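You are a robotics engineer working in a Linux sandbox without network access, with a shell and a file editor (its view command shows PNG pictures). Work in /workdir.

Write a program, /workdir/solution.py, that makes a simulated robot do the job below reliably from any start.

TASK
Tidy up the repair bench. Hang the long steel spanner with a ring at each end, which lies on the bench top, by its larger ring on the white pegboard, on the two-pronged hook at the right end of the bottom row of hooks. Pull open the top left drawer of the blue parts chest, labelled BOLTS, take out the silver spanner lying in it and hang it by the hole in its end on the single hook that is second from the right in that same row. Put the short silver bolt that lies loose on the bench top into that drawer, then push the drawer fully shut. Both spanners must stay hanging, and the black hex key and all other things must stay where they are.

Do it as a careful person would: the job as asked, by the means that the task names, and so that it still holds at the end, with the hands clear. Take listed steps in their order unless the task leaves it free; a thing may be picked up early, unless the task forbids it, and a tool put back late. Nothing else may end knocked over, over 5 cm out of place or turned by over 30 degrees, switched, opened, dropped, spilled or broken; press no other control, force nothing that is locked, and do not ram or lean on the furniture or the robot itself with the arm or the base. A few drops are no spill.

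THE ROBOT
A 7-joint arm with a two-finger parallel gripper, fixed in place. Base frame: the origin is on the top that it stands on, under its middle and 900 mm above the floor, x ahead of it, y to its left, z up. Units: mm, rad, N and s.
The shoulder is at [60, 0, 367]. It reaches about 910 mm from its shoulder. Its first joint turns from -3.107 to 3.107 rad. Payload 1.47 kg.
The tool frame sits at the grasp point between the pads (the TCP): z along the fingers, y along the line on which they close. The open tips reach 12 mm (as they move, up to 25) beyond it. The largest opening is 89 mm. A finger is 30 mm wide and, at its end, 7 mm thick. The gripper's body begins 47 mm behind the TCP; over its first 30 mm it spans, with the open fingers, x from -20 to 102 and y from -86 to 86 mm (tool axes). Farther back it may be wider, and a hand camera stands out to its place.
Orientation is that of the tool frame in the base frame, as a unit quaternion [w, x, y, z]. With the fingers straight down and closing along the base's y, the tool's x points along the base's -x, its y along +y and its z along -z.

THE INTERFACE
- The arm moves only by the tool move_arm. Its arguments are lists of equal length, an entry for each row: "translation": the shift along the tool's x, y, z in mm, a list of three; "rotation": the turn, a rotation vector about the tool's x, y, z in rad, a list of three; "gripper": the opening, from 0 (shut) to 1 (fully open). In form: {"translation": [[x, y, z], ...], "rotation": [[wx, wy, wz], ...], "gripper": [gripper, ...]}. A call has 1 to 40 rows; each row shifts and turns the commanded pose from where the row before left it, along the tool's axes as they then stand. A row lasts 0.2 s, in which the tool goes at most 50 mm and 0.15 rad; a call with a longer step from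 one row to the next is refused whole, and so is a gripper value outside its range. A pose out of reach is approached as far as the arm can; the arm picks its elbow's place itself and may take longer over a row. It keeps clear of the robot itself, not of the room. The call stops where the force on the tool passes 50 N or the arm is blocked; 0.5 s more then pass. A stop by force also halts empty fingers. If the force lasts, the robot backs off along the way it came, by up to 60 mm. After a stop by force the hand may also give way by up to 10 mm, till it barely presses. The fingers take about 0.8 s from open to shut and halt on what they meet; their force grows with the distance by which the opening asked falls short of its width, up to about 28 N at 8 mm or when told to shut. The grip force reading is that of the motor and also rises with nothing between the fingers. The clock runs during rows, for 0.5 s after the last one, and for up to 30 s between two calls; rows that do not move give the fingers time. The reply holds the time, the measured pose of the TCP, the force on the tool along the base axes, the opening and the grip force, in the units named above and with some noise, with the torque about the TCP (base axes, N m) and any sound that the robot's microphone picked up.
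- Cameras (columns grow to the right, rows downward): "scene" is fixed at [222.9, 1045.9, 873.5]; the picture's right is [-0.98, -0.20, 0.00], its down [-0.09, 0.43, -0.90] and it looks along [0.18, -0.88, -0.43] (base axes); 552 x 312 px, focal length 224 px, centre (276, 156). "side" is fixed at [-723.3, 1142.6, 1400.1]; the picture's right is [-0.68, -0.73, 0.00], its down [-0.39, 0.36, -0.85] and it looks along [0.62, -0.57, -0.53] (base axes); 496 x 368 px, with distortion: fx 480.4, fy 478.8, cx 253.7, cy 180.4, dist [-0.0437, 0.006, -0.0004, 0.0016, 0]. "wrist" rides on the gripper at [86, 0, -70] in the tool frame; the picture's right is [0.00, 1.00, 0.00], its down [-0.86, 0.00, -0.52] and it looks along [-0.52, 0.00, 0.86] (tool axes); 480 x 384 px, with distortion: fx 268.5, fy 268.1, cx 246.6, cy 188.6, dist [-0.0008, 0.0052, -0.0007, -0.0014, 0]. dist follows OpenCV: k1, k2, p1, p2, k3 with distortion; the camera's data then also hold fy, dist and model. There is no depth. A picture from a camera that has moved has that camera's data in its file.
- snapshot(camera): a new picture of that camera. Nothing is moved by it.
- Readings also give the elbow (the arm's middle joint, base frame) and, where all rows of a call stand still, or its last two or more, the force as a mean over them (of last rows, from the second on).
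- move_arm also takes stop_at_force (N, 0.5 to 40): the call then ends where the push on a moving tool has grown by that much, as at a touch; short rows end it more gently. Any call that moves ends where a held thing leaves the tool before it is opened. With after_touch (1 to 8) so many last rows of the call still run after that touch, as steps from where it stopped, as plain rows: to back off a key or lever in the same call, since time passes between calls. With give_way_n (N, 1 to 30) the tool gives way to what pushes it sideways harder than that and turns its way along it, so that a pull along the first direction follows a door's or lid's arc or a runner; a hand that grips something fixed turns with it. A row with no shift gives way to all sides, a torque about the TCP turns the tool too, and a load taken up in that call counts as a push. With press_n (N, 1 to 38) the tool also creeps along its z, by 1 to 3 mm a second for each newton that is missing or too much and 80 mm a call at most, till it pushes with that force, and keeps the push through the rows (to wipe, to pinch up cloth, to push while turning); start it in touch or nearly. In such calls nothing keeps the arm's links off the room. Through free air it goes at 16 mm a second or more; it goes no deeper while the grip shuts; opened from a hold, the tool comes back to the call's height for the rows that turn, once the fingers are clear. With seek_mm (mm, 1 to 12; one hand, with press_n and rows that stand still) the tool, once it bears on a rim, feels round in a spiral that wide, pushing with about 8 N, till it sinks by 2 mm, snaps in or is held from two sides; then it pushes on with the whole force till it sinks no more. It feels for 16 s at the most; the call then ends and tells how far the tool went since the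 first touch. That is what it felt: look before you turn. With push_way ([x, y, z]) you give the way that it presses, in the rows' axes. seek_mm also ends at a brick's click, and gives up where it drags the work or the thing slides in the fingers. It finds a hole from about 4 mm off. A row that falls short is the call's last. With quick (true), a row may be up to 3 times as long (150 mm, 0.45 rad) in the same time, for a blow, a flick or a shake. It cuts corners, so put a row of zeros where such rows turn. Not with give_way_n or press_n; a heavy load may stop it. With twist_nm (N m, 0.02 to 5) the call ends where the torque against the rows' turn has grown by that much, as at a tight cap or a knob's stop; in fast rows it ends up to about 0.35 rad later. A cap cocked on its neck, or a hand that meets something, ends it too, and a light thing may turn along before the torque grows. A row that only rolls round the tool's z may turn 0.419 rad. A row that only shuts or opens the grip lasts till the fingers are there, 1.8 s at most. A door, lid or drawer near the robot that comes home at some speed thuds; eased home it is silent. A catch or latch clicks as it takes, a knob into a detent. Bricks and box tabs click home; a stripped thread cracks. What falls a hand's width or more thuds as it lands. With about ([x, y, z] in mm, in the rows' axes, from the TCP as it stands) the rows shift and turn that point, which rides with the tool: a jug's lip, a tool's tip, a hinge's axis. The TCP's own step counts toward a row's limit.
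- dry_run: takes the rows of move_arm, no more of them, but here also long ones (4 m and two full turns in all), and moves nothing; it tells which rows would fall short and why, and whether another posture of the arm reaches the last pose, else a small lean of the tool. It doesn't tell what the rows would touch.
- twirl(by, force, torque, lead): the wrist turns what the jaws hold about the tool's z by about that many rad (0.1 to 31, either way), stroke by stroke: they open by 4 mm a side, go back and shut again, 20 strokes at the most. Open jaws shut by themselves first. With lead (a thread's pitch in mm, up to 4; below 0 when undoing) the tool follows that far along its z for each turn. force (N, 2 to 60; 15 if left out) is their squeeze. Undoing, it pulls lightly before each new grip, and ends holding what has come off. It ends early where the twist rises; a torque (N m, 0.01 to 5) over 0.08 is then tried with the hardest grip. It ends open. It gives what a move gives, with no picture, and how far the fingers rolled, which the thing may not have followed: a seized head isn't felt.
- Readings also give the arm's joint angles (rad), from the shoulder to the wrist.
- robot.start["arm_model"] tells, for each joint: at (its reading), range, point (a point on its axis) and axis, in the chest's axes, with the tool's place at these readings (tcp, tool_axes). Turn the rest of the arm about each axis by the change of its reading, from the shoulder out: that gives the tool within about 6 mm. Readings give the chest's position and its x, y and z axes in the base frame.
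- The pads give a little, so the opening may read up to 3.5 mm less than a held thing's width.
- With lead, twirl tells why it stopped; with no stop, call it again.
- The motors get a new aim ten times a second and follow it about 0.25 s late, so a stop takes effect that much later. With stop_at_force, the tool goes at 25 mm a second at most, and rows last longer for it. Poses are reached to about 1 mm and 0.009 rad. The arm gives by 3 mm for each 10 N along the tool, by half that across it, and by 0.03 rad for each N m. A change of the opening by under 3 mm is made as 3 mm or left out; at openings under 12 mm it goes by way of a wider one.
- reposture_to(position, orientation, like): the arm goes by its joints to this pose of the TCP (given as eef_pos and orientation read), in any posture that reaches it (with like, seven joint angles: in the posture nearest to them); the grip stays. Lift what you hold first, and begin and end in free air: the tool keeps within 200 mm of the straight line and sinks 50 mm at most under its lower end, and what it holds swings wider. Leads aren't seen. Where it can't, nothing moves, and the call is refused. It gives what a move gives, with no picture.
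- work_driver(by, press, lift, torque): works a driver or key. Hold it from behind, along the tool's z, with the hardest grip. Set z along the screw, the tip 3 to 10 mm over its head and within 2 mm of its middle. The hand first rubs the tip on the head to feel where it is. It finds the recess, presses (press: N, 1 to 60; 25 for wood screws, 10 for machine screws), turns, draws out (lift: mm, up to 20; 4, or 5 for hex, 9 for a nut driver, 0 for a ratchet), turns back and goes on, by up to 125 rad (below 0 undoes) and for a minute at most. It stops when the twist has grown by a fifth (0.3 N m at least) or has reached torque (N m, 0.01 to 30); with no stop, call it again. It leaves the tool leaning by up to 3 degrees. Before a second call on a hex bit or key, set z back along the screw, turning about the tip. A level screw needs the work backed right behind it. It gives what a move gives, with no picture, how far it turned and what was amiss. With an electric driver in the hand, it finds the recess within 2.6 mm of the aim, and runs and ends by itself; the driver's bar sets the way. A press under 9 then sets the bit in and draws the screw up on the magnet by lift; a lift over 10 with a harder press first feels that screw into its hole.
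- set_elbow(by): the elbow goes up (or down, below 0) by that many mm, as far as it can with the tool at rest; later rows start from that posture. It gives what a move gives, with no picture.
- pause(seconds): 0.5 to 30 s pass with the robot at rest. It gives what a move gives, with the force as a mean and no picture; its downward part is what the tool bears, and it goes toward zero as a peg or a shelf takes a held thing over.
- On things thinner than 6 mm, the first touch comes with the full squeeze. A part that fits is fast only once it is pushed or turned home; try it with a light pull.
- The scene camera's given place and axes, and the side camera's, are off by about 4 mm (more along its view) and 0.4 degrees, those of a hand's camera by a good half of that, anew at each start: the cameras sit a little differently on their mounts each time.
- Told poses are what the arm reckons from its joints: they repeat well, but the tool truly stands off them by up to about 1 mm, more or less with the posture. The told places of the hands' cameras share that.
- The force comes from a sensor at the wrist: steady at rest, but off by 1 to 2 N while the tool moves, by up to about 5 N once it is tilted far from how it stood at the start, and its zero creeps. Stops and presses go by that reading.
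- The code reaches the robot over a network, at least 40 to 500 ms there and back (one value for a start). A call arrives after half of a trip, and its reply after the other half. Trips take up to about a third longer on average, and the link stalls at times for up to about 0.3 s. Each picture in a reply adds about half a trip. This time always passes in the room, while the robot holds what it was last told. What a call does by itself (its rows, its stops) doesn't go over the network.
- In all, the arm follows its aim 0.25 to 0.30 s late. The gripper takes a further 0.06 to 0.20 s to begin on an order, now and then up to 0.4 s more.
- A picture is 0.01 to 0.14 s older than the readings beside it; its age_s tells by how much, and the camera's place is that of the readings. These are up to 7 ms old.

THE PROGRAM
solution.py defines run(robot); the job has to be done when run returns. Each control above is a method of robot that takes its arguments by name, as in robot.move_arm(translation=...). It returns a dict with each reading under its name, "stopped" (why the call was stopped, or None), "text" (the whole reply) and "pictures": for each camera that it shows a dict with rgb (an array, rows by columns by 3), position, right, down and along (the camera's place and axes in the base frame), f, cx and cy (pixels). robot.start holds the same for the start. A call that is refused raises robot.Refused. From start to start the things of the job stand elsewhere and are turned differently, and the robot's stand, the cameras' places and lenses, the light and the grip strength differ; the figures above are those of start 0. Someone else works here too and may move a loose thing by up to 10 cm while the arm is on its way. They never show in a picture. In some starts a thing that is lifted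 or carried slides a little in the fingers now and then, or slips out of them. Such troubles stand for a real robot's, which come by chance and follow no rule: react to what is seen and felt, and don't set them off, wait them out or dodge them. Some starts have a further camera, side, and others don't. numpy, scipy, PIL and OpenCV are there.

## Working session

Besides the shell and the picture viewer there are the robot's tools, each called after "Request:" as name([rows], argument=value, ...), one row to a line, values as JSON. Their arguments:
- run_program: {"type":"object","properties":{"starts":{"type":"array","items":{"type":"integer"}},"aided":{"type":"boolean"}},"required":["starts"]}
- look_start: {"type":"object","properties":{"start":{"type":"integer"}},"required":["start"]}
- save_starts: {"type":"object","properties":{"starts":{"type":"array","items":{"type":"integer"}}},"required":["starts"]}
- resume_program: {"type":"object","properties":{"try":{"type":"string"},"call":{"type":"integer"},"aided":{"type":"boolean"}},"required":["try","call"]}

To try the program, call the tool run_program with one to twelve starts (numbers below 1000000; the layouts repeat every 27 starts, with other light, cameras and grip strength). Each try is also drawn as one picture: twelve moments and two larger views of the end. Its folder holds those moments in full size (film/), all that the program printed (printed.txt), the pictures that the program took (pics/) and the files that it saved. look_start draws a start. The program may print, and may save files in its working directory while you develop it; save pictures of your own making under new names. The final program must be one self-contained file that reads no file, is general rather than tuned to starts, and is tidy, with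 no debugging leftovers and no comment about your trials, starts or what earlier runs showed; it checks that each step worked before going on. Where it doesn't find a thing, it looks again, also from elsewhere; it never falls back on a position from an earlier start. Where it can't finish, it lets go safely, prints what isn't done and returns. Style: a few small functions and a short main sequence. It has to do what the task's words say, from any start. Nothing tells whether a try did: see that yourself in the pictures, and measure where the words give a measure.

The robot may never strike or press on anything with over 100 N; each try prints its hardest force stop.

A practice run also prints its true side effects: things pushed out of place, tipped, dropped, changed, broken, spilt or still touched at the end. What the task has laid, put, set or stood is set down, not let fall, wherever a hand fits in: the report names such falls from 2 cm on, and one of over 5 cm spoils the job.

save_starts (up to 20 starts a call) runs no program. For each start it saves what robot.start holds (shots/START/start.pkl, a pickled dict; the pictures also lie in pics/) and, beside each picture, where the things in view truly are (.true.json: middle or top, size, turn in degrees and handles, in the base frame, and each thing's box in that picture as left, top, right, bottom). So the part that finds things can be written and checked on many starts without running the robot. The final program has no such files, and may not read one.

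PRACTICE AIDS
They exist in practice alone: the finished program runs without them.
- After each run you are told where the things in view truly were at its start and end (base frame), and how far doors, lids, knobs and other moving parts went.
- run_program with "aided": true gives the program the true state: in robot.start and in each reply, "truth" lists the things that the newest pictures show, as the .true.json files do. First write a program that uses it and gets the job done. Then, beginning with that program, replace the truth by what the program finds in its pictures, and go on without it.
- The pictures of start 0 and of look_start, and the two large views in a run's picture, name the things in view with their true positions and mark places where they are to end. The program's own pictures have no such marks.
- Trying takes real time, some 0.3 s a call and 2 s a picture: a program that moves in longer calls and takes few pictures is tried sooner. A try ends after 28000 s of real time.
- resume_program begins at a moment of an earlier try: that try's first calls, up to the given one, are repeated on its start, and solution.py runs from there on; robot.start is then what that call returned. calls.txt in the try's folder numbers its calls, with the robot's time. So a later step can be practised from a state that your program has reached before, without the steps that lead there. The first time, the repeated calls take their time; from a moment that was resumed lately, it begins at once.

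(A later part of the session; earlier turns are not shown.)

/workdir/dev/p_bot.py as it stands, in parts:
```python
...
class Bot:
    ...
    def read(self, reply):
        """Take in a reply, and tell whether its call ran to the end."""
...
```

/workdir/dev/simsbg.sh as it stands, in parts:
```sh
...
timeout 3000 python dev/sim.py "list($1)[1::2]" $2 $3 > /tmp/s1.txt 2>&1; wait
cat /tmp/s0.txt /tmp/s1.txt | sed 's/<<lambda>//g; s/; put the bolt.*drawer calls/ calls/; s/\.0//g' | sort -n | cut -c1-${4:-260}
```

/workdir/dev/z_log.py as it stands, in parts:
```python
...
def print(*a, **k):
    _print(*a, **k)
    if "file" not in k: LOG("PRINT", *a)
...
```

Request:
run_program(starts=[28,29,30,31,32,38,39,42], aided=true)

```text
start 28: the program ran to its end; ended at 801 s after 211 calls; force stops 0; side effects: none; picture: runs/016_start28/film.png
truly, at the start (base frame, mm): 19 mm ring spanner middle [300.0, 79.0, 3.0], turned 0.0 degrees; bottom right pegboard hook top [368.0, 421.0, 723.0], turned 0.0 degrees; bolts drawer middle [435.0, 360.0, 297.0], slid to 0.0 (shut 0.0, open 120.0); spanner middle [436.0, 335.0, 284.0], turned 0.0 degrees; bottom third pegboard hook top [114.0, 428.0, 723.0], turned 0.0 degrees; axle bolt middle [257.0, 264.0, 9.0], turned -26.0 degrees; inner tube box middle [200.0, 429.0, 588.0], turned 0.0 degrees
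truly, at the end (base frame, mm): 19 mm ring spanner middle [361.0, 225.0, 3.0], turned 84.0 degrees; bottom right pegboard hook top [368.0, 421.0, 723.0], turned 0.0 degrees; bolts drawer middle [435.0, 360.0, 297.0], slid to 0.0 (shut 0.0, open 120.0); bottom third pegboard hook top [114.0, 428.0, 723.0], turned 0.0 degrees; axle bolt middle [257.0, 264.0, 9.0], turned -26.0 degrees; nuts drawer middle [630.0, 360.0, 297.0], slid to 0.0 (shut 0.0, open 120.0); inner tube box middle [200.0, 429.0, 588.0], turned 0.0 degrees; 13 mm ring spanner middle [368.0, 428.0, 854.0], turned 0.0 degrees; caps drawer middle [435.0, 360.0, 207.0], slid to -0.0 (shut 0.0, open 120.0); links drawer middle [630.0, 360.0, 207.0], slid to 0.0 (shut 0.0, open 120.0); brake pads box middle [80.0, 429.0, 558.0], turned 0.0 degrees; 15 mm ring spanner middle [190.0, 428.0, 848.0], turned 0.0 degrees; washers drawer middle [825.0, 360.0, 297.0], slid to 0.0 (shut 0.0, open 120.0)
truly, parts that move: bolts drawer slides from 0 (shut) to 120 (open) mm: 0 at the start, 0 to 0 on the way, 0 at the end; caps drawer slides from 0 (shut) to 120 (open) mm: 0 at the start, 0 to 0 on the way, -0 at the end; spokes drawer slides from 0 (shut) to 120 (open) mm: 0 at the start, 0 to 0 on the way, -0 at the end; nuts drawer slides from 0 (shut) to 120 (open) mm: 0 at the start, 0 to 0 on the way, 0 at the end; spacers drawer slides from 0 (shut) to 120 (open) mm: 0 at the start, 0 to 0 on the way, 0 at the end; pads drawer slides from 0 (shut) to 120 (open) mm: 0 at the start, 0 to 0 on the way, 0 at the end; links drawer slides from 0 (shut) to 120 (open) mm: 0 at the start, 0 to 0 on the way, 0 at the end; bearings drawer slides from 0 (shut) to 120 (open) mm: 0 at the start, 0 to 0 on the way, 0 at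 the end
Trouble: the ring spanner slipped out of the fingers
Trouble: the arm found no way
Trouble: the arm found no way
Trouble: the arm found no way
Trouble: the arm found no way
Trouble: the ring spanner was not found
Trouble: the arm found no way
Trouble: the arm found no way
Trouble: the arm found no way
Trouble: the arm found no way
Trouble: the ring spanner was not found
Trouble: the arm found no way
Trouble: the arm found no way
Trouble: the arm found no way
Trouble: the arm found no way
Trouble: the ring spanner was not found
Trouble: the arm found no way
Trouble: the arm found no way
Trouble: the arm found no way
Trouble: the arm found no way
Trouble: the ring spanner was not found
Trouble: the arm found no way
Trouble: the arm found no way
Trouble: the arm found no way
Trouble: the arm found no way
Trouble: the ring spanner was not found
Trouble: the arm found no way
Trouble: the arm found no way
Trouble: the arm found no way
Trouble: the arm found no way
Trouble: the ring spanner was not found
Trouble: the arm found no way
Trouble: the arm found no way
Trouble: the arm found no way
Trouble: the arm found no way
Trouble: the ring spanner was not found
Trouble: the arm found no way
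Trouble: the arm found no way
Trouble: the arm found no way
Trouble: the arm found no way
Trouble: the ring spanner was not found
Not done: hang the ring spanner; open the drawer; hang the silver spanner; put the bolt into the drawer; shut the drawer

start 29: the program ran to its end; ended at 501 s after 183 calls; force stops 0; side effects: none; picture: runs/016_start29/film.png
truly, at the start (base frame, mm): 19 mm ring spanner middle [339.0, -368.0, 3.0], turned -45.0 degrees; bottom right pegboard hook top [629.0, -175.0, 723.0], turned -45.0 degrees; bolts drawer middle [633.0, -265.0, 297.0], slid to 0.0 (shut 0.0, open 120.0); bottom third pegboard hook top [454.0, 10.0, 723.0], turned -45.0 degrees; axle bolt middle [260.0, -364.0, 9.0], turned -11.0 degrees; brake pads box middle [431.0, 35.0, 558.0], turned -45.0 degrees; inner tube box middle [515.0, -50.0, 588.0], turned -45.0 degrees; 10 mm ring spanner middle [292.0, 171.0, 662.0], turned -45.0 degrees; patches box middle [233.0, 233.0, 541.0], turned -45.0 degrees; 15 mm ring spanner middle [508.0, -44.0, 848.0], turned -45.0 degrees; 17 mm ring spanner middle [234.0, 220.0, 842.0], turned -45.0 degrees; 13 mm ring spanner middle [634.0, -170.0, 854.0], turned -45.0 degrees
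truly, at the end (base frame, mm): 19 mm ring spanner middle [619.0, -169.0, 633.0], turned 130.0 degrees; bottom right pegboard hook top [629.0, -175.0, 723.0], turned -45.0 degrees; bolts drawer middle [633.0, -265.0, 297.0], slid to 0.0 (shut 0.0, open 120.0); bottom third pegboard hook top [454.0, 10.0, 723.0], turned -45.0 degrees; axle bolt middle [612.0, -280.0, 289.0], turned 10.0 degrees; caps drawer middle [633.0, -265.0, 207.0], slid to 0.0 (shut 0.0, open 120.0); nuts drawer middle [771.0, -403.0, 297.0], slid to 0.0 (shut 0.0, open 120.0); links drawer middle [771.0, -403.0, 207.0], slid to 0.0 (shut 0.0, open 120.0); spokes drawer middle [633.0, -265.0, 117.0], slid to 0.0 (shut 0.0, open 120.0); pads drawer middle [771.0, -403.0, 117.0], slid to 0.0 (shut 0.0, open 120.0); stem spacer middle [612.0, -286.0, 16.0], turned 63.0 degrees; spacers drawer middle [633.0, -265.0, 28.0], slid to 0.0 (shut 0.0, open 120.0); stem spacer middle [576.0, -251.0, 16.0], turned 30.0 degrees; stem spacer middle [647.0, -322.0, 16.0], turned 60.0 degrees; inner tube box middle [515.0, -50.0, 588.0], turned -45.0 degrees; cross screwdriver middle [396.0, -566.0, 15.0], turned -35.0 degrees
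truly, parts that move: bolts drawer slides from 0 (shut) to 120 (open) mm: 0 at the start, 0 to 120 on the way, 0 at the end; caps drawer slides from 0 (shut) to 120 (open) mm: 0 at the start, 0 to 0 on the way, 0 at the end; spokes drawer slides from 0 (shut) to 120 (open) mm: 0 at the start, 0 to 0 on the way, 0 at the end; nuts drawer slides from 0 (shut) to 120 (open) mm: 0 at the start, 0 to 0 on the way, 0 at the end; spacers drawer slides from 0 (shut) to 120 (open) mm: 0 at the start, 0 to 0 on the way, 0 at the end; links drawer slides from 0 (shut) to 120 (open) mm: 0 at the start, 0 to 0 on the way, 0 at the end; pads drawer slides from 0 (shut) to 120 (open) mm: 0 at the start, 0 to 0 on the way, 0 at the end; bearings drawer slides from 0 (shut) to 120 (open) mm: 0 at the start, 0 to 0 on the way, 0 at the end
Trouble: the ring spanner does not show where it was
The bench is tidy.

start 30: the program ran to its end; ended at 470 s after 171 calls; force stops 0; side effects: none; picture: runs/016_start30/film.png
truly, at the start (base frame, mm): 19 mm ring spanner middle [450.0, -29.0, 3.0], turned 180.0 degrees; bottom right pegboard hook top [382.0, -371.0, 723.0], turned -180.0 degrees; bolts drawer middle [315.0, -310.0, 297.0], slid to 0.0 (shut 0.0, open 120.0); spanner middle [314.0, -285.0, 284.0], turned -180.0 degrees; bottom third pegboard hook top [636.0, -378.0, 723.0], turned -180.0 degrees; axle bolt middle [579.0, -10.0, 9.0], turned 108.0 degrees; bolts drawer top [315.0, -290.0, 278.0], turned -180.0 degrees
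truly, at the end (base frame, mm): 19 mm ring spanner middle [370.0, -368.0, 634.0], turned -2.0 degrees; bottom right pegboard hook top [382.0, -371.0, 723.0], turned -180.0 degrees; bolts drawer middle [315.0, -310.0, 297.0], slid to 0.0 (shut 0.0, open 120.0); spanner middle [636.0, -357.0, 642.0], turned 84.0 degrees; bottom third pegboard hook top [636.0, -378.0, 723.0], turned -180.0 degrees; axle bolt middle [315.0, -292.0, 289.0], turned 89.0 degrees; caps drawer middle [315.0, -310.0, 207.0], slid to 0.0 (shut 0.0, open 120.0); nuts drawer middle [120.0, -310.0, 297.0], slid to 0.0 (shut 0.0, open 120.0); links drawer middle [120.0, -310.0, 207.0], slid to 0.0 (shut 0.0, open 120.0); spokes drawer middle [315.0, -310.0, 117.0], slid to 0.0 (shut 0.0, open 120.0); pads drawer middle [120.0, -310.0, 117.0], slid to 0.0 (shut 0.0, open 120.0); stem spacer middle [315.0, -280.0, 16.0], turned -72.0 degrees; spacers drawer middle [315.0, -310.0, 28.0], slid to 0.0 (shut 0.0, open 120.0); stem spacer middle [365.0, -280.0, 16.0], turned -105.0 degrees; stem spacer middle [265.0, -280.0, 16.0], turned -75.0 degrees; inner tube box middle [550.0, -379.0, 588.0], turned -180.0 degrees
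truly, parts that move: bolts drawer slides from 0 (shut) to 120 (open) mm: 0 at the start, 0 to 120 on the way, 0 at the end; caps drawer slides from 0 (shut) to 120 (open) mm: 0 at the start, 0 to 0 on the way, 0 at the end; spokes drawer slides from 0 (shut) to 120 (open) mm: 0 at the start, 0 to 0 on the way, 0 at the end; spacers drawer slides from 0 (shut) to 120 (open) mm: 0 at the start, 0 to 0 on the way, 0 at the end; pads drawer slides from 0 (shut) to 120 (open) mm: 0 at the start, 0 to 0 on the way, 0 at the end; links drawer slides from 0 (shut) to 120 (open) mm: 0 at the start, 0 to 0 on the way, 0 at the end; bearings drawer slides from 0 (shut) to 120 (open) mm: 0 at the start, 0 to 0 on the way, 0 at the end; nuts drawer slides from 0 (shut) to 120 (open) mm: 0 at the start, 0 to 0 on the way, 0 at the end
The bench is tidy.

start 31: the program ran to its end; ended at 448 s after 166 calls; force stops 0; side effects: none; picture: runs/016_start31/film.png
truly, at the start (base frame, mm): 19 mm ring spanner middle [268.0, -156.0, 3.0], turned -45.0 degrees; bottom right pegboard hook top [558.0, 37.0, 723.0], turned -45.0 degrees; bolts drawer middle [562.0, -53.0, 297.0], slid to 0.0 (shut 0.0, open 120.0); bottom third pegboard hook top [383.0, 222.0, 723.0], turned -45.0 degrees; axle bolt middle [149.0, -173.0, 9.0], turned 177.0 degrees; inner tube box middle [445.0, 162.0, 588.0], turned -45.0 degrees; brake pads box middle [360.0, 247.0, 558.0], turned -45.0 degrees; 13 mm ring spanner middle [563.0, 42.0, 854.0], turned -45.0 degrees; 15 mm ring spanner middle [437.0, 168.0, 848.0], turned -45.0 degrees; caps drawer middle [562.0, -53.0, 207.0], slid to 0.0 (shut 0.0, open 120.0); nuts drawer middle [700.0, -191.0, 297.0], slid to 0.0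 (shut 0.0, open 120.0)
truly, at the end (base frame, mm): 19 mm ring spanner middle [551.0, 43.0, 634.0], turned 132.0 degrees; bottom right pegboard hook top [558.0, 37.0, 723.0], turned -45.0 degrees; bolts drawer middle [562.0, -53.0, 297.0], slid to 0.0 (shut 0.0, open 120.0); spanner middle [368.0, 207.0, 642.0], turned -136.0 degrees; bottom third pegboard hook top [383.0, 222.0, 723.0], turned -45.0 degrees; axle bolt middle [540.0, -76.0, 289.0], turned 135.0 degrees; caps drawer middle [562.0, -53.0, 207.0], slid to 0.0 (shut 0.0, open 120.0); nuts drawer middle [700.0, -191.0, 297.0], slid to 0.0 (shut 0.0, open 120.0); links drawer middle [700.0, -191.0, 207.0], slid to 0.0 (shut 0.0, open 120.0); spokes drawer middle [562.0, -53.0, 117.0], slid to 0.0 (shut 0.0, open 120.0); pads drawer middle [700.0, -191.0, 117.0], slid to 0.0 (shut 0.0, open 120.0); stem spacer middle [541.0, -74.0, 16.0], turned 63.0 degrees; spacers drawer middle [562.0, -53.0, 28.0], slid to 0.0 (shut 0.0, open 120.0); stem spacer middle [576.0, -110.0, 16.0], turned 60.0 degrees; stem spacer middle [506.0, -39.0, 16.0], turned 30.0 degrees; inner tube box middle [445.0, 162.0, 588.0], turned -45.0 degrees
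truly, parts that move: bolts drawer slides from 0 (shut) to 120 (open) mm: 0 at the start, 0 to 120 on the way, 0 at the end; caps drawer slides from 0 (shut) to 120 (open) mm: 0 at the start, 0 to 0 on the way, 0 at the end; nuts drawer slides from 0 (shut) to 120 (open) mm: 0 at the start, 0 to 0 on the way, 0 at the end; spokes drawer slides from 0 (shut) to 120 (open) mm: 0 at the start, 0 to 0 on the way, 0 at the end; spacers drawer slides from 0 (shut) to 120 (open) mm: 0 at the start, 0 to 0 on the way, 0 at the end; links drawer slides from 0 (shut) to 120 (open) mm: 0 at the start, 0 to 0 on the way, 0 at the end; pads drawer slides from 0 (shut) to 120 (open) mm: 0 at the start, 0 to 0 on the way, 0 at the end; bearings drawer slides from 0 (shut) to 120 (open) mm: 0 at the start, 0 to 0 on the way, 0 at the end
Trouble: the hand felt nothing where it should
The bench is tidy.

start 32: the program ran to its end; ended at 406 s after 169 calls; force stops 0; side effects: none; picture: runs/016_start32/film.png
truly, at the start (base frame, mm): 19 mm ring spanner middle [339.0, 298.0, 3.0], turned -135.0 degrees; bottom right pegboard hook top [532.0, 8.0, 723.0], turned -135.0 degrees; bolts drawer middle [442.0, 4.0, 297.0], slid to 0.0 (shut 0.0, open 120.0); bottom third pegboard hook top [717.0, 182.0, 723.0], turned -135.0 degrees; axle bolt middle [367.0, 472.0, 9.0], turned -53.0 degrees; nuts drawer middle [304.0, -134.0, 297.0], slid to 0.0 (shut 0.0, open 120.0); 13 mm ring spanner middle [537.0, 3.0, 854.0], turned -135.0 degrees; inner tube box middle [657.0, 121.0, 588.0], turned -135.0 degrees; links drawer middle [304.0, -134.0, 207.0], slid to 0.0 (shut 0.0, open 120.0); caps drawer middle [442.0, 4.0, 207.0], slid to 0.0 (shut 0.0, open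 120.0); washers drawer middle [166.0, -272.0, 297.0], slid to 0.0 (shut 0.0, open 120.0)
truly, at the end (base frame, mm): 19 mm ring spanner middle [523.0, 2.0, 633.0], turned 47.0 degrees; bottom right pegboard hook top [532.0, 8.0, 723.0], turned -135.0 degrees; bolts drawer middle [442.0, 4.0, 297.0], slid to 0.0 (shut 0.0, open 120.0); spanner middle [702.0, 197.0, 642.0], turned 141.0 degrees; bottom third pegboard hook top [717.0, 182.0, 723.0], turned -135.0 degrees; axle bolt middle [418.0, 32.0, 289.0], turned -75.0 degrees; caps drawer middle [442.0, 4.0, 207.0], slid to 0.0 (shut 0.0, open 120.0); nuts drawer middle [304.0, -134.0, 297.0], slid to 0.0 (shut 0.0, open 120.0); links drawer middle [304.0, -134.0, 207.0], slid to 0.0 (shut 0.0, open 120.0); spokes drawer middle [442.0, 4.0, 117.0], slid to 0.0 (shut 0.0, open 120.0); pads drawer middle [304.0, -134.0, 117.0], slid to 0.0 (shut 0.0, open 120.0); stem spacer middle [421.0, 25.0, 16.0], turned -27.0 degrees; spacers drawer middle [442.0, 4.0, 28.0], slid to 0.0 (shut 0.0, open 120.0); stem spacer middle [385.0, -11.0, 16.0], turned -30.0 degrees; stem spacer middle [456.0, 60.0, 16.0], turned -60.0 degrees; inner tube box middle [657.0, 121.0, 588.0], turned -135.0 degrees
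truly, parts that move: bolts drawer slides from 0 (shut) to 120 (open) mm: 0 at the start, 0 to 120 on the way, 0 at the end; nuts drawer slides from 0 (shut) to 120 (open) mm: 0 at the start, 0 to 0 on the way, 0 at the end; links drawer slides from 0 (shut) to 120 (open) mm: 0 at the start, 0 to 0 on the way, 0 at the end; caps drawer slides from 0 (shut) to 120 (open) mm: 0 at the start, 0 to 0 on the way, 0 at the end; washers drawer slides from 0 (shut) to 120 (open) mm: 0 at the start, 0 to 0 on the way, 0 at the end; spokes drawer slides from 0 (shut) to 120 (open) mm: 0 at the start, 0 to 0 on the way, 0 at the end; spacers drawer slides from 0 (shut) to 120 (open) mm: 0 at the start, 0 to 0 on the way, 0 at the end; pads drawer slides from 0 (shut) to 120 (open) mm: 0 at the start, 0 to 0 on the way, 0 at the end
The bench is tidy.

start 38: the program ran to its end; ended at 454 s after 178 calls; force stops 0; side effects: none; picture: runs/016_start38/film.png
truly, at the start (base frame, mm): 19 mm ring spanner middle [79.0, -300.0, 3.0], turned -90.0 degrees; bottom right pegboard hook top [421.0, -368.0, 723.0], turned -90.0 degrees; bolts drawer middle [360.0, -435.0, 297.0], slid to 0.0 (shut 0.0, open 120.0); bottom third pegboard hook top [428.0, -114.0, 723.0], turned -90.0 degrees; axle bolt middle [6.0, -216.0, 9.0], turned 71.0 degrees; brake pads box middle [429.0, -80.0, 558.0], turned -90.0 degrees; 10 mm ring spanner middle [428.0, 114.0, 662.0], turned -90.0 degrees; patches box middle [429.0, 200.0, 541.0], turned -90.0 degrees; inner tube box middle [429.0, -200.0, 588.0], turned -90.0 degrees; 17 mm ring spanner middle [421.0, 190.0, 842.0], turned -90.0 degrees; 15 mm ring spanner middle [428.0, -191.0, 848.0], turned -90.0 degrees
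truly, at the end (base frame, mm): 19 mm ring spanner middle [418.0, -358.0, 634.0], turned 89.0 degrees; bottom right pegboard hook top [421.0, -368.0, 723.0], turned -90.0 degrees; bolts drawer middle [360.0, -435.0, 297.0], slid to 0.0 (shut 0.0, open 120.0); spanner middle [407.0, -116.0, 642.0], turned -156.0 degrees; bottom third pegboard hook top [428.0, -114.0, 723.0], turned -90.0 degrees; axle bolt middle [326.0, -435.0, 289.0], turned 0.0 degrees; caps drawer middle [360.0, -435.0, 207.0], slid to 0.0 (shut 0.0, open 120.0); nuts drawer middle [360.0, -630.0, 297.0], slid to 0.0 (shut 0.0, open 120.0); links drawer middle [360.0, -630.0, 207.0], slid to 0.0 (shut 0.0, open 120.0); spokes drawer middle [360.0, -435.0, 117.0], slid to 0.0 (shut 0.0, open 120.0); pads drawer middle [360.0, -630.0, 117.0], slid to 0.0 (shut 0.0, open 120.0); stem spacer middle [330.0, -435.0, 16.0], turned 18.0 degrees; spacers drawer middle [360.0, -435.0, 28.0], slid to 0.0 (shut 0.0, open 120.0); stem spacer middle [330.0, -385.0, 16.0], turned -15.0 degrees; stem spacer middle [330.0, -485.0, 16.0], turned 15.0 degrees; inner tube box middle [429.0, -200.0, 588.0], turned -90.0 degrees
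truly, parts that move: bolts drawer slides from 0 (shut) to 120 (open) mm: 0 at the start, 0 to 120 on the way, 0 at the end; caps drawer slides from 0 (shut) to 120 (open) mm: 0 at the start, 0 to 0 on the way, 0 at the end; spokes drawer slides from 0 (shut) to 120 (open) mm: 0 at the start, 0 to 0 on the way, 0 at the end; nuts drawer slides from 0 (shut) to 120 (open) mm: 0 at the start, 0 to 0 on the way, 0 at the end; spacers drawer slides from 0 (shut) to 120 (open) mm: 0 at the start, 0 to 0 on the way, 0 at the end; links drawer slides from 0 (shut) to 120 (open) mm: 0 at the start, 0 to 0 on the way, 0 at the end; pads drawer slides from 0 (shut) to 120 (open) mm: 0 at the start, 0 to 0 on the way, 0 at the end; bearings drawer slides from 0 (shut) to 120 (open) mm: 0 at the start, 0 to 0 on the way, 0 at the end
Trouble: the bolt does not lie as it seemed to
The bench is tidy.

start 39: the program ran to its end; ended at 550 s after 189 calls; force stops 0; side effects: none; picture: runs/016_start39/film.png
truly, at the start (base frame, mm): 19 mm ring spanner middle [268.0, -156.0, 3.0], turned -45.0 degrees; bottom right pegboard hook top [558.0, 37.0, 723.0], turned -45.0 degrees; bolts drawer middle [562.0, -53.0, 297.0], slid to 0.0 (shut 0.0, open 120.0); bottom third pegboard hook top [383.0, 222.0, 723.0], turned -45.0 degrees; axle bolt middle [318.0, 40.0, 9.0], turned -101.0 degrees; inner tube box middle [445.0, 162.0, 588.0], turned -45.0 degrees; brake pads box middle [360.0, 247.0, 558.0], turned -45.0 degrees; 15 mm ring spanner middle [437.0, 168.0, 848.0], turned -45.0 degrees; 13 mm ring spanner middle [563.0, 42.0, 854.0], turned -45.0 degrees; 10 mm ring spanner middle [222.0, 383.0, 662.0], turned -45.0 degrees
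truly, at the end (base frame, mm): 19 mm ring spanner middle [548.0, 43.0, 634.0], turned 132.0 degrees; bottom right pegboard hook top [558.0, 37.0, 723.0], turned -45.0 degrees; bolts drawer middle [562.0, -53.0, 297.0], slid to 0.0 (shut 0.0, open 120.0); spanner middle [369.0, 206.0, 642.0], turned -122.0 degrees; bottom third pegboard hook top [383.0, 222.0, 723.0], turned -45.0 degrees; axle bolt middle [548.0, -67.0, 289.0], turned -136.0 degrees; caps drawer middle [562.0, -53.0, 207.0], slid to 0.0 (shut 0.0, open 120.0); nuts drawer middle [700.0, -191.0, 297.0], slid to 0.0 (shut 0.0, open 120.0); links drawer middle [700.0, -191.0, 207.0], slid to 0.0 (shut 0.0, open 120.0); spokes drawer middle [562.0, -53.0, 117.0], slid to 0.0 (shut 0.0, open 120.0); pads drawer middle [700.0, -191.0, 117.0], slid to 0.0 (shut 0.0, open 120.0); stem spacer middle [541.0, -74.0, 16.0], turned 63.0 degrees; spacers drawer middle [562.0, -53.0, 28.0], slid to 0.0 (shut 0.0, open 120.0); stem spacer middle [506.0, -39.0, 16.0], turned 30.0 degrees; stem spacer middle [576.0, -110.0, 16.0], turned 60.0 degrees; inner tube box middle [445.0, 162.0, 588.0], turned -45.0 degrees
truly, parts that move: bolts drawer slides from 0 (shut) to 120 (open) mm: 0 at the start, 0 to 120 on the way, 0 at the end; caps drawer slides from 0 (shut) to 120 (open) mm: 0 at the start, 0 to 0 on the way, 0 at the end; spokes drawer slides from 0 (shut) to 120 (open) mm: 0 at the start, 0 to 0 on the way, 0 at the end; nuts drawer slides from 0 (shut) to 120 (open) mm: 0 at the start, 0 to 0 on the way, 0 at the end; spacers drawer slides from 0 (shut) to 120 (open) mm: 0 at the start, 0 to 0 on the way, 0 at the end; links drawer slides from 0 (shut) to 120 (open) mm: 0 at the start, 0 to 0 on the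 way, 0 at the end; pads drawer slides from 0 (shut) to 120 (open) mm: 0 at the start, 0 to 0 on the way, 0 at the end; bearings drawer slides from 0 (shut) to 120 (open) mm: 0 at the start, 0 to 0 on the way, 0 at the end
Trouble: the silver spanner caught on the hook
The bench is tidy.

start 42: the program ran to its end; ended at 430 s after 178 calls; force stops 0; side effects: none; picture: runs/016_start42/film.png
truly, at the start (base frame, mm): 19 mm ring spanner middle [79.0, -300.0, 3.0], turned -90.0 degrees; bottom right pegboard hook top [421.0, -368.0, 723.0], turned -90.0 degrees; bolts drawer middle [360.0, -435.0, 297.0], slid to 0.2 (shut 0.0, open 120.0); bottom third pegboard hook top [428.0, -114.0, 723.0], turned -90.0 degrees; axle bolt middle [26.0, -197.0, 9.0], turned 117.0 degrees; brake pads box middle [429.0, -80.0, 558.0], turned -90.0 degrees; 10 mm ring spanner middle [428.0, 114.0, 662.0], turned -90.0 degrees; patches box middle [429.0, 200.0, 541.0], turned -90.0 degrees; inner tube box middle [429.0, -200.0, 588.0], turned -90.0 degrees; 17 mm ring spanner middle [421.0, 190.0, 842.0], turned -90.0 degrees; 15 mm ring spanner middle [428.0, -191.0, 848.0], turned -90.0 degrees
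truly, at the end (base frame, mm): 19 mm ring spanner middle [419.0, -357.0, 633.0], turned 89.0 degrees; bottom right pegboard hook top [421.0, -368.0, 723.0], turned -90.0 degrees; bolts drawer middle [360.0, -435.0, 297.0], slid to 0.0 (shut 0.0, open 120.0); spanner middle [406.0, -115.0, 642.0], turned -165.0 degrees; bottom third pegboard hook top [428.0, -114.0, 723.0], turned -90.0 degrees; axle bolt middle [324.0, -435.0, 289.0], turned 0.0 degrees; caps drawer middle [360.0, -435.0, 207.0], slid to 0.0 (shut 0.0, open 120.0); nuts drawer middle [360.0, -630.0, 297.0], slid to 0.0 (shut 0.0, open 120.0); links drawer middle [360.0, -630.0, 207.0], slid to 0.0 (shut 0.0, open 120.0); spokes drawer middle [360.0, -435.0, 117.0], slid to 0.0 (shut 0.0, open 120.0); pads drawer middle [360.0, -630.0, 117.0], slid to 0.0 (shut 0.0, open 120.0); stem spacer middle [330.0, -435.0, 16.0], turned 18.0 degrees; spacers drawer middle [360.0, -435.0, 28.0], slid to 0.0 (shut 0.0, open 120.0); stem spacer middle [330.0, -385.0, 16.0], turned -15.0 degrees; stem spacer middle [330.0, -485.0, 16.0], turned 15.0 degrees; inner tube box middle [429.0, -200.0, 588.0], turned -90.0 degrees
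truly, parts that move: bolts drawer slides from 0 (shut) to 120 (open) mm: 0.2 at the start, -0 to 120 on the way, 0 at the end; caps drawer slides from 0 (shut) to 120 (open) mm: 0 at the start, 0 to 0 on the way, 0 at the end; spokes drawer slides from 0 (shut) to 120 (open) mm: 0 at the start, 0 to 0 on the way, 0 at the end; nuts drawer slides from 0 (shut) to 120 (open) mm: 0 at the start, 0 to 0 on the way, 0 at the end; spacers drawer slides from 0 (shut) to 120 (open) mm: 0 at the start, 0 to 0 on the way, 0 at the end; links drawer slides from 0 (shut) to 120 (open) mm: 0 at the start, 0 to 0 on the way, 0 at the end; pads drawer slides from 0 (shut) to 120 (open) mm: 0 at the start, 0 to 0 on the way, 0 at the end; bearings drawer slides from 0 (shut) to 120 (open) mm: 0 at the start, 0 to 0 on the way, 0 at the end
Trouble: the ring spanner caught on the hook
Trouble: the hand did not get where it should
The bench is tidy.
```

```bash
cd /workdir; cat > dev/rep2.py <<'E'
import sys,re,glob
for run in sorted(glob.glob('/workdir/runs/'+sys.argv[1])):
    L=open(run+'/dbg.txt').read().splitlines(); n='0'; out=[]; low={}
    for l in L:
        m=re.match(r'(\d+) \d+s',l)
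        if m: n=m.group(1)
        m=re.match(r'\s+FIT#(\d+) (\w+)<\S* score (\S+)',l)
        if m and m.group(2) in('fit','see_again','see_hook','hangs','see_drawer'): low[m.group(2)]=min(low.get(m.group(2),9),float(m.group(3)))
        m=re.match(r'\s+TOUCH (\w+)\S* (\S+)',l)
        if m and 'lower' in m.group(1): out.append('T'+m.group(2))
        if l.startswith(('PRINT','REFUSED')) and 'tidy' not in l: out.append(f'[{n}] {l[6:70].replace("Trouble: ","")}')
    print(run.split('/')[-1],*out[:9],low,L[-1][:8])
E
python dev/rep2.py '016_*'; python dev/t_holds.py '016_*' | grep -e == -e DROP; sort -n /tmp/s0.txt /tmp/s1.txt | sed 's/<<lambda>//g; s/\.0//g' | cut -c1-200 | awk '{ $3=$4=$5=""; print }'
```

```text
016_start28 [36] the ring spanner slipped out of the fingers [38] the arm found no way [40] the arm found no way [42] the arm found no way [44] the arm found no way [56] the ring spanner was not found [59] the arm found no way [61] the arm found no way [63] the arm found no way {'fit': 0.48, 'see_again': 0.57} cpu 517.
016_start29 [26] the ring spanner does not show where it was T5.8 T5.7 {'fit': 0.44, 'see_again': 0.09, 'see_hook': 0.6, 'hangs': 0.59, 'see_drawer': 0.49} cpu 75.7
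016_start30 T-1.1 T-1.6 {'fit': 0.37, 'see_again': 0.57, 'see_hook': 0.46, 'hangs': 0.57, 'see_drawer': 0.48} cpu 54.6
016_start31 T-0.8 T-0.2 [124] the hand felt nothing where it should {'fit': 0.47, 'see_again': 0.55, 'see_hook': 0.43, 'hangs': 0.56, 'see_drawer': 0.23} cpu 57.8
016_start32 T-1.0 T-1.5 {'fit': 0.41, 'see_again': 0.57, 'see_hook': 0.48, 'hangs': 0.56, 'see_drawer': 0.44} cpu 54.3
016_start38 T-0.9 T-0.6 [131] the bolt does not lie as it seemed to {'fit': 0.43, 'see_again': 0.42, 'see_hook': 0.46, 'hangs': 0.57, 'see_drawer': 0.37} cpu 67.3
016_start39 T0.3 T-0.5 [126] the silver spanner caught on the hook T-0.2 {'fit': 0.4, 'see_again': 0.55, 'see_hook': 0.4, 'hangs': 0.57, 'see_drawer': 0.29} cpu 77.3
016_start42 T-0.4 [46] the ring spanner caught on the hook T0.6 T1.3 [136] the hand did not get where it should {'fit': 0.45, 'see_again': 0.45, 'see_hook': 0.46, 'hangs': 0.55, 'see_drawer': 0.19} cpu 66.3
== 016_start28
  DROP 36 follow<travel t 91.7 g in tool [-0.2  0.6  0.8]
== 016_start29
== 016_start30
== 016_start31
== 016_start32
== 016_start38
== 016_start39
== 016_start42
0 1    OK calls 233 rep 57 t 468 cpu 59 clr (12, 'box 3 ball 13', 'move<go<back_out<travel') {'r': -252, 's': -75, 'b': -284}
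1 1    OK calls 165 rep 36 t 343 cpu 49 clr (18, 'box 3 ball 17', 'move<go<back_out<take_deeply') {'r': -252, 's': -169, 'b': -86}
2 1    OK calls 141 rep 26 t 291 cpu 34 clr (18, 'box 3 ball 17', 'move<go<back_out<take_deeply') {'r': -246, 's': -75, 'b': -322}
3 1    Not done: hang the silver spanner; put the bolt into the drawer; shut the drawer calls 312 rep 64 t 671 cpu 329 clr (12, 'box 5 ball 7', 'follow<travel<look_at<search') {'r': -252
4 1    OK calls 158 rep 30 t 319 cpu 37 clr (18, 'box 3 ball 17', 'move<take_deeply<hang') {'r': -252, 's': -100, 'b': -310}
5 1    OK calls 145 rep 25 t 299 cpu 39 clr (18, 'box 3 ball 17', 'move<take_deeply<hang') {'r': -252, 's': -75, 'b': -288}
6 1    OK calls 194 rep 49 t 399 cpu 60 clr (16, 'box 3 ball 13', 'move<go<back_out<travel') {'r': -252, 's': -75, 'b': -238}
7 1    Not done: hang the silver spanner; put the bolt into the drawer; shut the drawer calls 325 rep 54 t 686 cpu 313 clr (18, 'box 3 ball 17', 'move<take_deeply<hang') {'r': -252, 's':
8 1    OK calls 183 rep 53 t 365 cpu 42 clr (16, 'box 3 ball 13', 'move<go<back_out<travel') {'r': -252, 's': -75, 'b': -210}
9 1    Not done: hang the silver spanner; put the bolt into the drawer; shut the drawer calls 355 rep 109 t 799 cpu 385 clr (18, 'box 3 ball 17', 'move<go<back_out<take_deeply') {'r': -
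10 1    OK calls 138 rep 30 t 289 cpu 35 clr (18, 'box 3 ball 17', 'move<take_deeply<hang') {'r': -252, 's': -75, 'b': -89}
11 1    OK calls 135 rep 25 t 287 cpu 38 clr (18, 'box 3 ball 17', 'move<take_deeply<hang') {'r': -252, 's': -163, 'b': -309}
12 1    OK calls 143 rep 31 t 287 cpu 37 clr (18, 'box 3 ball 17', 'move<go<back_out<take_deeply') {'r': -252, 's': -99, 'b': -112}
13 1    Not done: hang the silver spanner; put the bolt into the drawer; shut the drawer calls 235 rep 48 t 485 cpu 94 clr (14, 'box stand ball 7', 'move<go<lay_at_edge<hang') {'r': -252
14 1    OK calls 152 rep 30 t 319 cpu 43 clr (18, 'box 3 ball 17', 'move<go<back_out<take_deeply') {'r': -252, 's': -94, 'b': -123}
15 1    OK calls 159 rep 35 t 321 cpu 47 clr (18, 'box 3 ball 17', 'move<go<back_out<take_deeply') {'r': -252, 's': -103, 'b': -267}
16 1    Not done: hang the silver spanner; put the bolt into the drawer; shut the drawer calls 325 rep 56 t 688 cpu 281 clr (13, 'box 5 ball 7', 'follow<travel<look_at<search') {'r': -25
17 1    OK calls 164 rep 39 t 335 cpu 42 clr (16, 'box 6 ball 17', 'move<touch<let_down<set_down') {'r': -297, 's': -93, 'b': -124}
18 1    OK calls 200 rep 55 t 401 cpu 43 clr (11, 'box 3 ball 13', 'move<go<back_out<travel') {'r': -252, 's': -75, 'b': -279}
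20 1    Not done: hang the silver spanner; put the bolt into the drawer; shut the drawer calls 305 rep 60 t 651 cpu 296 clr (18, 'box 5 ball 7', 'follow<travel<look_at<search') {'r': -25
22 1    OK calls 133 rep 32 t 281 cpu 30 clr (18, 'box 3 ball 17', 'move<go<back_out<take_deeply') {'r': -252, 's': -98, 'b': -318}
24 1    OK calls 141 rep 28 t 290 cpu 38 clr (18, 'box 3 ball 17', 'move<go<back_out<take_deeply') {'r': -252, 's': -90, 'b': -281}
26 1    OK calls 117 rep 24 t 242 cpu 33 clr (18, 'box 3 ball 17', 'move<go<back_out<take_deeply') {'r': -252, 's': -100, 'b': -333}
```

```bash
cd /workdir && pkill -f dev/sim.py; sed -n '/^2[6-9] /,/^40 /p' runs/016_start28/dbg.txt | cut -c1-200 | head -40; grep -h "Not done" /tmp/s0.txt /tmp/s1.txt | sed 's/<<lambda>//g; s/\.0//g; s/Not done.*calls//' | cut -c1-700 | sed "s/{.*}//" | cut -c1-420
```

```text
26 71s move<follow 11 [ -30.1 -251.1  121.5] F [-0.1 -0.7  0.1] op 24.5 0.1  
27 73s move<go 8 [ -30.1 -390.4   60.9] F [-0.1 -0.8  0. ] op 24.5 0.1  
     truth 19 mm ring spanner [ -29.5 -381.4    2. ] 0 91
     truth axle bolt [-74.7 -16.2   9. ] -26 0
   FIT#8 see_again<take_deeply score 0.57 at [ -29.3 -460.3    3. ] yaw -89.9 d [-0.7  0.7  0. ] [0.  0.  0.1]
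29 76s move<take_deeply 3 [ -29.3 -404.1   41.1] F [ 0.2 -0.4  0. ] op 24.5 0.0  
30 79s move<take_deeply 13 [ -29.1 -420.1    9.6] F [-0.1 -0.7 -0.3] op 24.5 0.0  
31 80s grip<close_on 1 [ -29.  -419.7    9.6] F [-0.3 -1.   0.1] op 12.1 27.9  
32 83s move<go 11 [ -30.  -250.4  122.3] F [-0.2 -1.1 -1.3] op 12.1 27.4  
33 87s follow<travel R [  -5.5 -211.9  162.7] F [ 0.1 -0.2 -1.3] op 12.1 28.0 [1.4, -0.4, -1.1, 2.8, -0.7, 0.9, 2.1] 
34 88s follow<travel R [  22.  -173.6  225.2] F [ 0.1  0.2 -1.1] op 12.1 28.2 [1.3, -0.6, -1.0, 2.6, -0.4, 1.0, 1.4] 
35 90s follow<travel R [  47.2 -141.7  312.7] F [-0.3  0.7 -1.3] op 12.1 28.1 [1.2, -0.7, -0.9, 2.5, -0.2, 1.0, 0.7] 
36 92s follow<travel R [  60.2 -122.4  417.7] F [ 0.   0.9 -0.4] op 0.0 20.2 [1.0, -0.7, -0.7, 2.4, 0.1, 1.0, 0.1] the held thing left the tool; the commanded pose is now the measured one heard: thud,
PRINT Trouble: the ring spanner slipped out of the fingers
37 96s move<follow 13 [-113.1 -186.5  384.8] F [-0.2  0.3 -0.1] op 0.0 20.1  
38 97s grip<look_at 1 [-112.9 -186.4  384.9] F [-0.2  0.3 -0.1] op 88.7 0.1  
     truth 19 mm ring spanner [ 29.1 -55.7   3. ] 84 90
     truth axle bolt [-74.7 -16.2   9. ] -26 0
   CAND ring spanner | [107.2 -62.8   3. ] yaw -4.9 1.20 | [-77.7 -33.    3. ] yaw 167.7 0.53 | [ 34.3 -69.2   3. ] yaw -24.7 0.43
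   FIT#9 search<pick_up score 0.65 at [108.6 -61.5   3. ] yaw -4.4 d [1.3 1.4 0. ] [0.  0.  0.5]
   FIT#10 search<pick_up score 0.65 at [-51.  -49.5   3. ] yaw 175.1 d [-0.3  0.4  0. ] [0.  0.  0.1]
PRINT Trouble: the arm found no way
40 106s move<follow 6 [-112.7 -184.7  384. ] F [ 0.2  0.5 -0.7] op 88.7 0.0  
16 1 base [419, -231]  325 rep 56 t 688 cpu 281 clr (13, 'box 5 ball 7', 'follow<travel<look_at<search')  the arm found no way @travel<head_for<pick_upx4 the silver spanner was not found @search<pick_up<hangx1 the arm found no way @travel<head_for<pick_upx4 the silver spanner was not found @search<pick_up<hangx1 the arm found no way @travel<head_for<pick_upx4 the silver spanner was not found @search<pick_up<hangx1 th
20 1 base [419, -231]  305 rep 60 t 651 cpu 296 clr (18, 'box 5 ball 7', 'follow<travel<look_at<search')  the arm found no way @travel<head_for<pick_upx4 the silver spanner was not found @search<pick_up<hangx1 the arm found no way @travel<head_for<pick_upx4 the silver spanner was not found @search<pick_up<hangx1 the arm found no way @travel<head_for<pick_upx4 the silver spanner was not found @search<pick_up<hangx1 th
3 1 base [419, -231]  312 rep 64 t 671 cpu 329 clr (12, 'box 5 ball 7', 'follow<travel<look_at<search')  the arm found no way @travel<head_for<pick_upx4 the silver spanner was not found @search<pick_up<hangx1 the arm found no way @travel<head_for<pick_upx4 the silver spanner was not found @search<pick_up<hangx1 the arm found no way @travel<head_for<pick_upx4 the silver spanner was not found @search<pick_up<hangx1 the
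7 1 base [419, -230]  325 rep 54 t 686 cpu 313 clr (18, 'box 3 ball 17', 'move<take_deeply<hang')  the arm found no way @travel<head_for<pick_upx4 the silver spanner was not found @search<pick_up<hangx1 the arm found no way @travel<head_for<pick_upx4 the silver spanner was not found @search<pick_up<hangx1 the arm found no way @travel<head_for<pick_upx4 the silver spanner was not found @search<pick_up<hangx1 the arm f
9 1 base [-331, -281]  355 rep 109 t 799 cpu 385 clr (18, 'box 3 ball 17', 'move<go<back_out<take_deeply')  the arm found no way @travel<head_for<pick_upx4 the silver spanner was not found @search<pick_up<hangx1 the arm found no way @travel<head_for<pick_upx4 the silver spanner was not found @search<pick_up<hangx1 the arm found no way @travel<head_for<pick_upx4 the silver spanner was not found @search<pick_up<hangx1 
13 1 base [419, -230]  235 rep 48 t 485 cpu 94 clr (14, 'box stand ball 7', 'move<go<lay_at_edge<hang')  the arm found no way @travel<head_for<pick_upx4 the silver spanner was not found @search<pick_up<hangx1 the arm found no way @travel<head_for<pick_upx4 the silver spanner was not found @search<pick_up<hangx1 the arm found no way @travel<head_for<pick_upx4 the silver spanner was not found @search<pick_up<hangx1 the
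```

```bash
cd /workdir && p(){ echo "== $1"; sed -n "/^$2 /,/^$3 /p" runs/016_start$1/dbg.txt | grep -v -e 'see_hold<' -e CAND | cut -c1-${4:-165}; }; p 29 15 30; p 29 5[0-9] 66 | grep -e TOUCH -e HOLD -e hook; p 31 121 126;  p 39 122 127; p 42 42 48; p 42 134 138
```

```text
== 29
15 45s move<straddle 2 [ -33.1 -216.5   25.7] F [ 0.5  0.4 -0.1] op 32.4 0.1  
16 46s grip<close_on 1 [ -33.  -216.4   25.6] F [ 0.6  0.5 -0.2] op 12.1 27.4  
17 50s move<go 14 [ -29.6 -394.9   32.1] F [ 0.4  0.2 -1.5] op 12.1 28.0  
18 51s move<touch 2 [ -29.4 -394.5   33. ] F [ 0.4  0.4 -1.5] op 12.1 28.3  
19 54s move<touch 18 [ -30.  -394.8   25.2] F [ 0.9 -0.1  0.1] op 12.1 28.3  stopped in row 11: the force on the tool changed by as much as was asked; t
   TOUCH let_down<lay_at_edge 0.4
20 55s grip<release 1 [ -30.  -394.8   25.2] F [ 0.4 -0.   0. ] op 24.6 0.0  
21 64s move<go 10 [ -28.7 -254.5  127.8] F [ 0.2 -0.1 -0.2] op 24.6 0.0  
22 67s follow<travel R [ -33.8 -248.4  113.5] F [ 0.2  0.6 -0.3] op 24.6 0.1 [0.9, -1.5, -1.6, 2.1, -1.6, 1.6, -0.1] 
23 69s follow<travel R [ -35.2 -246.4  107.3] F [ 0.1  1.1 -0.6] op 24.6 0.1 [1.0, -1.5, -1.6, 2.1, -1.7, 1.7, 0.7] 
24 71s follow<travel R [ -32.5 -245.8  109.3] F [-0.1  1.3 -0.7] op 24.6 0.1 [1.1, -1.6, -1.6, 2.2, -1.9, 1.9, 1.6] 
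25 73s follow<travel R [ -30.2 -243.6  117.2] F [-0.5  1.9 -0.9] op 24.6 0.2 [1.2, -1.7, -1.6, 2.2, -2.0, 2.1, 2.4] 
26 75s move<go 8 [ -30.2 -383.9   57.2] F [-0.6  1.9 -0.8] op 24.6 0.1  
     truth 19 mm ring spanner [  14.2 -319.9    3. ] 1 90
     truth axle bolt [ -92.2 -255.     9. ] 34 0
   FIT#8 see_again<take_deeply score 0.09 at [ -34.6 -467.5    3. ] yaw -86.0 d [ 6.5 -4.6  0. ] [0. 0. 4.]
PRINT Trouble: the ring spanner does not show where it was
28 83s move<go 9 [ -29.6 -243.   116.6] F [-0.5  1.9 -0.8] op 24.6 0.1  
29 86s follow<travel R [ -36.  -229.6  244.8] F [-0.2  1.3 -0.6] op 24.6 0.0 [1.2, -1.5, -1.3, 2.1, -1.7, 2.3, 2.5] 
30 87s follow<travel R [-113.3 -114.8  385. ] F [ 0.1  1.1 -0.5] op 24.6 0.1 [1.3, -1.3, -0.9, 2.1, -1.2, 2.3, 2.7] 
   HOLD ring in tool [34.   0.3 53.7] pitch 33.1 true-believed (tool) [-0.5 -1.   1.5]
   HOLD ring in tool [34.   0.4 54.1] pitch 33.4 true-believed (tool) [-0.4  1.1  1.6]
   FIT#23 see_hook<aim_at_hook score 0.71 at [ 37.  110.  723.1] yaw 1.5 d [-0.  -1.3  0.7] [0.  0.  1.5]
   HOLD ring in tool [33.7  0.3 54.9] pitch 35.0 true-believed (tool) [-1.   2.3  2.9]
   FIT#27 see_hook<aim_at_hook score 0.62 at [ 37.  110.5 723.1] yaw -0.0 d [ 0.1  0.5 -0. ] [ 0.  0. -0.]
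   TOUCH lower_onto_hook<hang 5.8
71 203s move<lower_onto_hook 18 [ 24.9 110.4 658.9] F [-2.6 -2.1  0.1] op 10.9 27.8  stopped in row 7: the force on the tool changed by as much as was asked; th
   TOUCH straddle<pick_up -0.4
   TOUCH straddle<pick_up -1.0
   TOUCH let_down<lay_at_edge -1.0
   HOLD ring in tool [34.1  0.1 20.3] pitch 22.1 true-believed (tool) [-3.7 -0.2  6.9]
   HOLD ring in tool [34.1  0.3 20.2] pitch 21.8 true-believed (tool) [-3.3  0.3  7.3]
   FIT#48 see_hook<aim_at_hook score 0.67 at [-217.6  120.8  721.2] yaw 0.9 d [-0.6 -0.6 -0.6] [0.  0.  0.9]
   HOLD ring in tool [32.1  0.5 22.1] pitch 26.2 true-believed (tool) [-3.8  0.7 10.3]
   FIT#52 see_hook<aim_at_hook score 0.60 at [-217.4  120.8  721.2] yaw 0.9 d [0.2 0.  0. ] [0.  0.  0.9]
   TOUCH lower_onto_hook<hang 5.7
141 397s move<lower_onto_hook 13 [-217.3  124.   677.7] F [-2.6 -2.8  0.4] op 12.9 27.8  stopped in row 9: the force on the tool changed by as much as was asked; th
   TOUCH straddle<pick_up 2.1
   TOUCH let_down<set_down -4.9
== 31
121 329s move<go 9 [-100.5 -299.    63.2] F [ 0.9  0.2 -0.5] op 19.2 0.0  
     truth 19 mm ring spanner [ 24.6 139.6 632. ] 178 3
     truth axle bolt [-101.9 -298.9    7. ] 223 0
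   FIT#46 see_again<straddle score 0.55 at [ -91.6 -288.3    9. ] yaw 42.5 d [-0.5  0.4  0. ] [ 0.   0.  -2.9]
123 331s move<touch 3 [-105.4 -300.5   42.4] F [ 0.8  0.3 -0.5] op 19.2 0.0   out of reach, approached as far as the arm can: row 2 (row 2: the arm would meet the ro
124 337s move<touch 25 [-105.5 -300.5   42.5] F [ 0.9  0.2 -0.3] op 19.2 0.1  
PRINT Trouble: the hand felt nothing where it should
125 343s move<go 6 [ -87.2 -284.3  155. ] F [ 0.8  0.4 -0.4] op 19.2 0.1  
126 345s follow<travel R [  -6.4 -327.1  276.4] F [ 0.3  0.4 -0.3] op 19.2 0.1 [0.2, -1.0, -0.9, 2.6, -0.9, 1.5, -0.2] 
== 39
== 42
== 42
```

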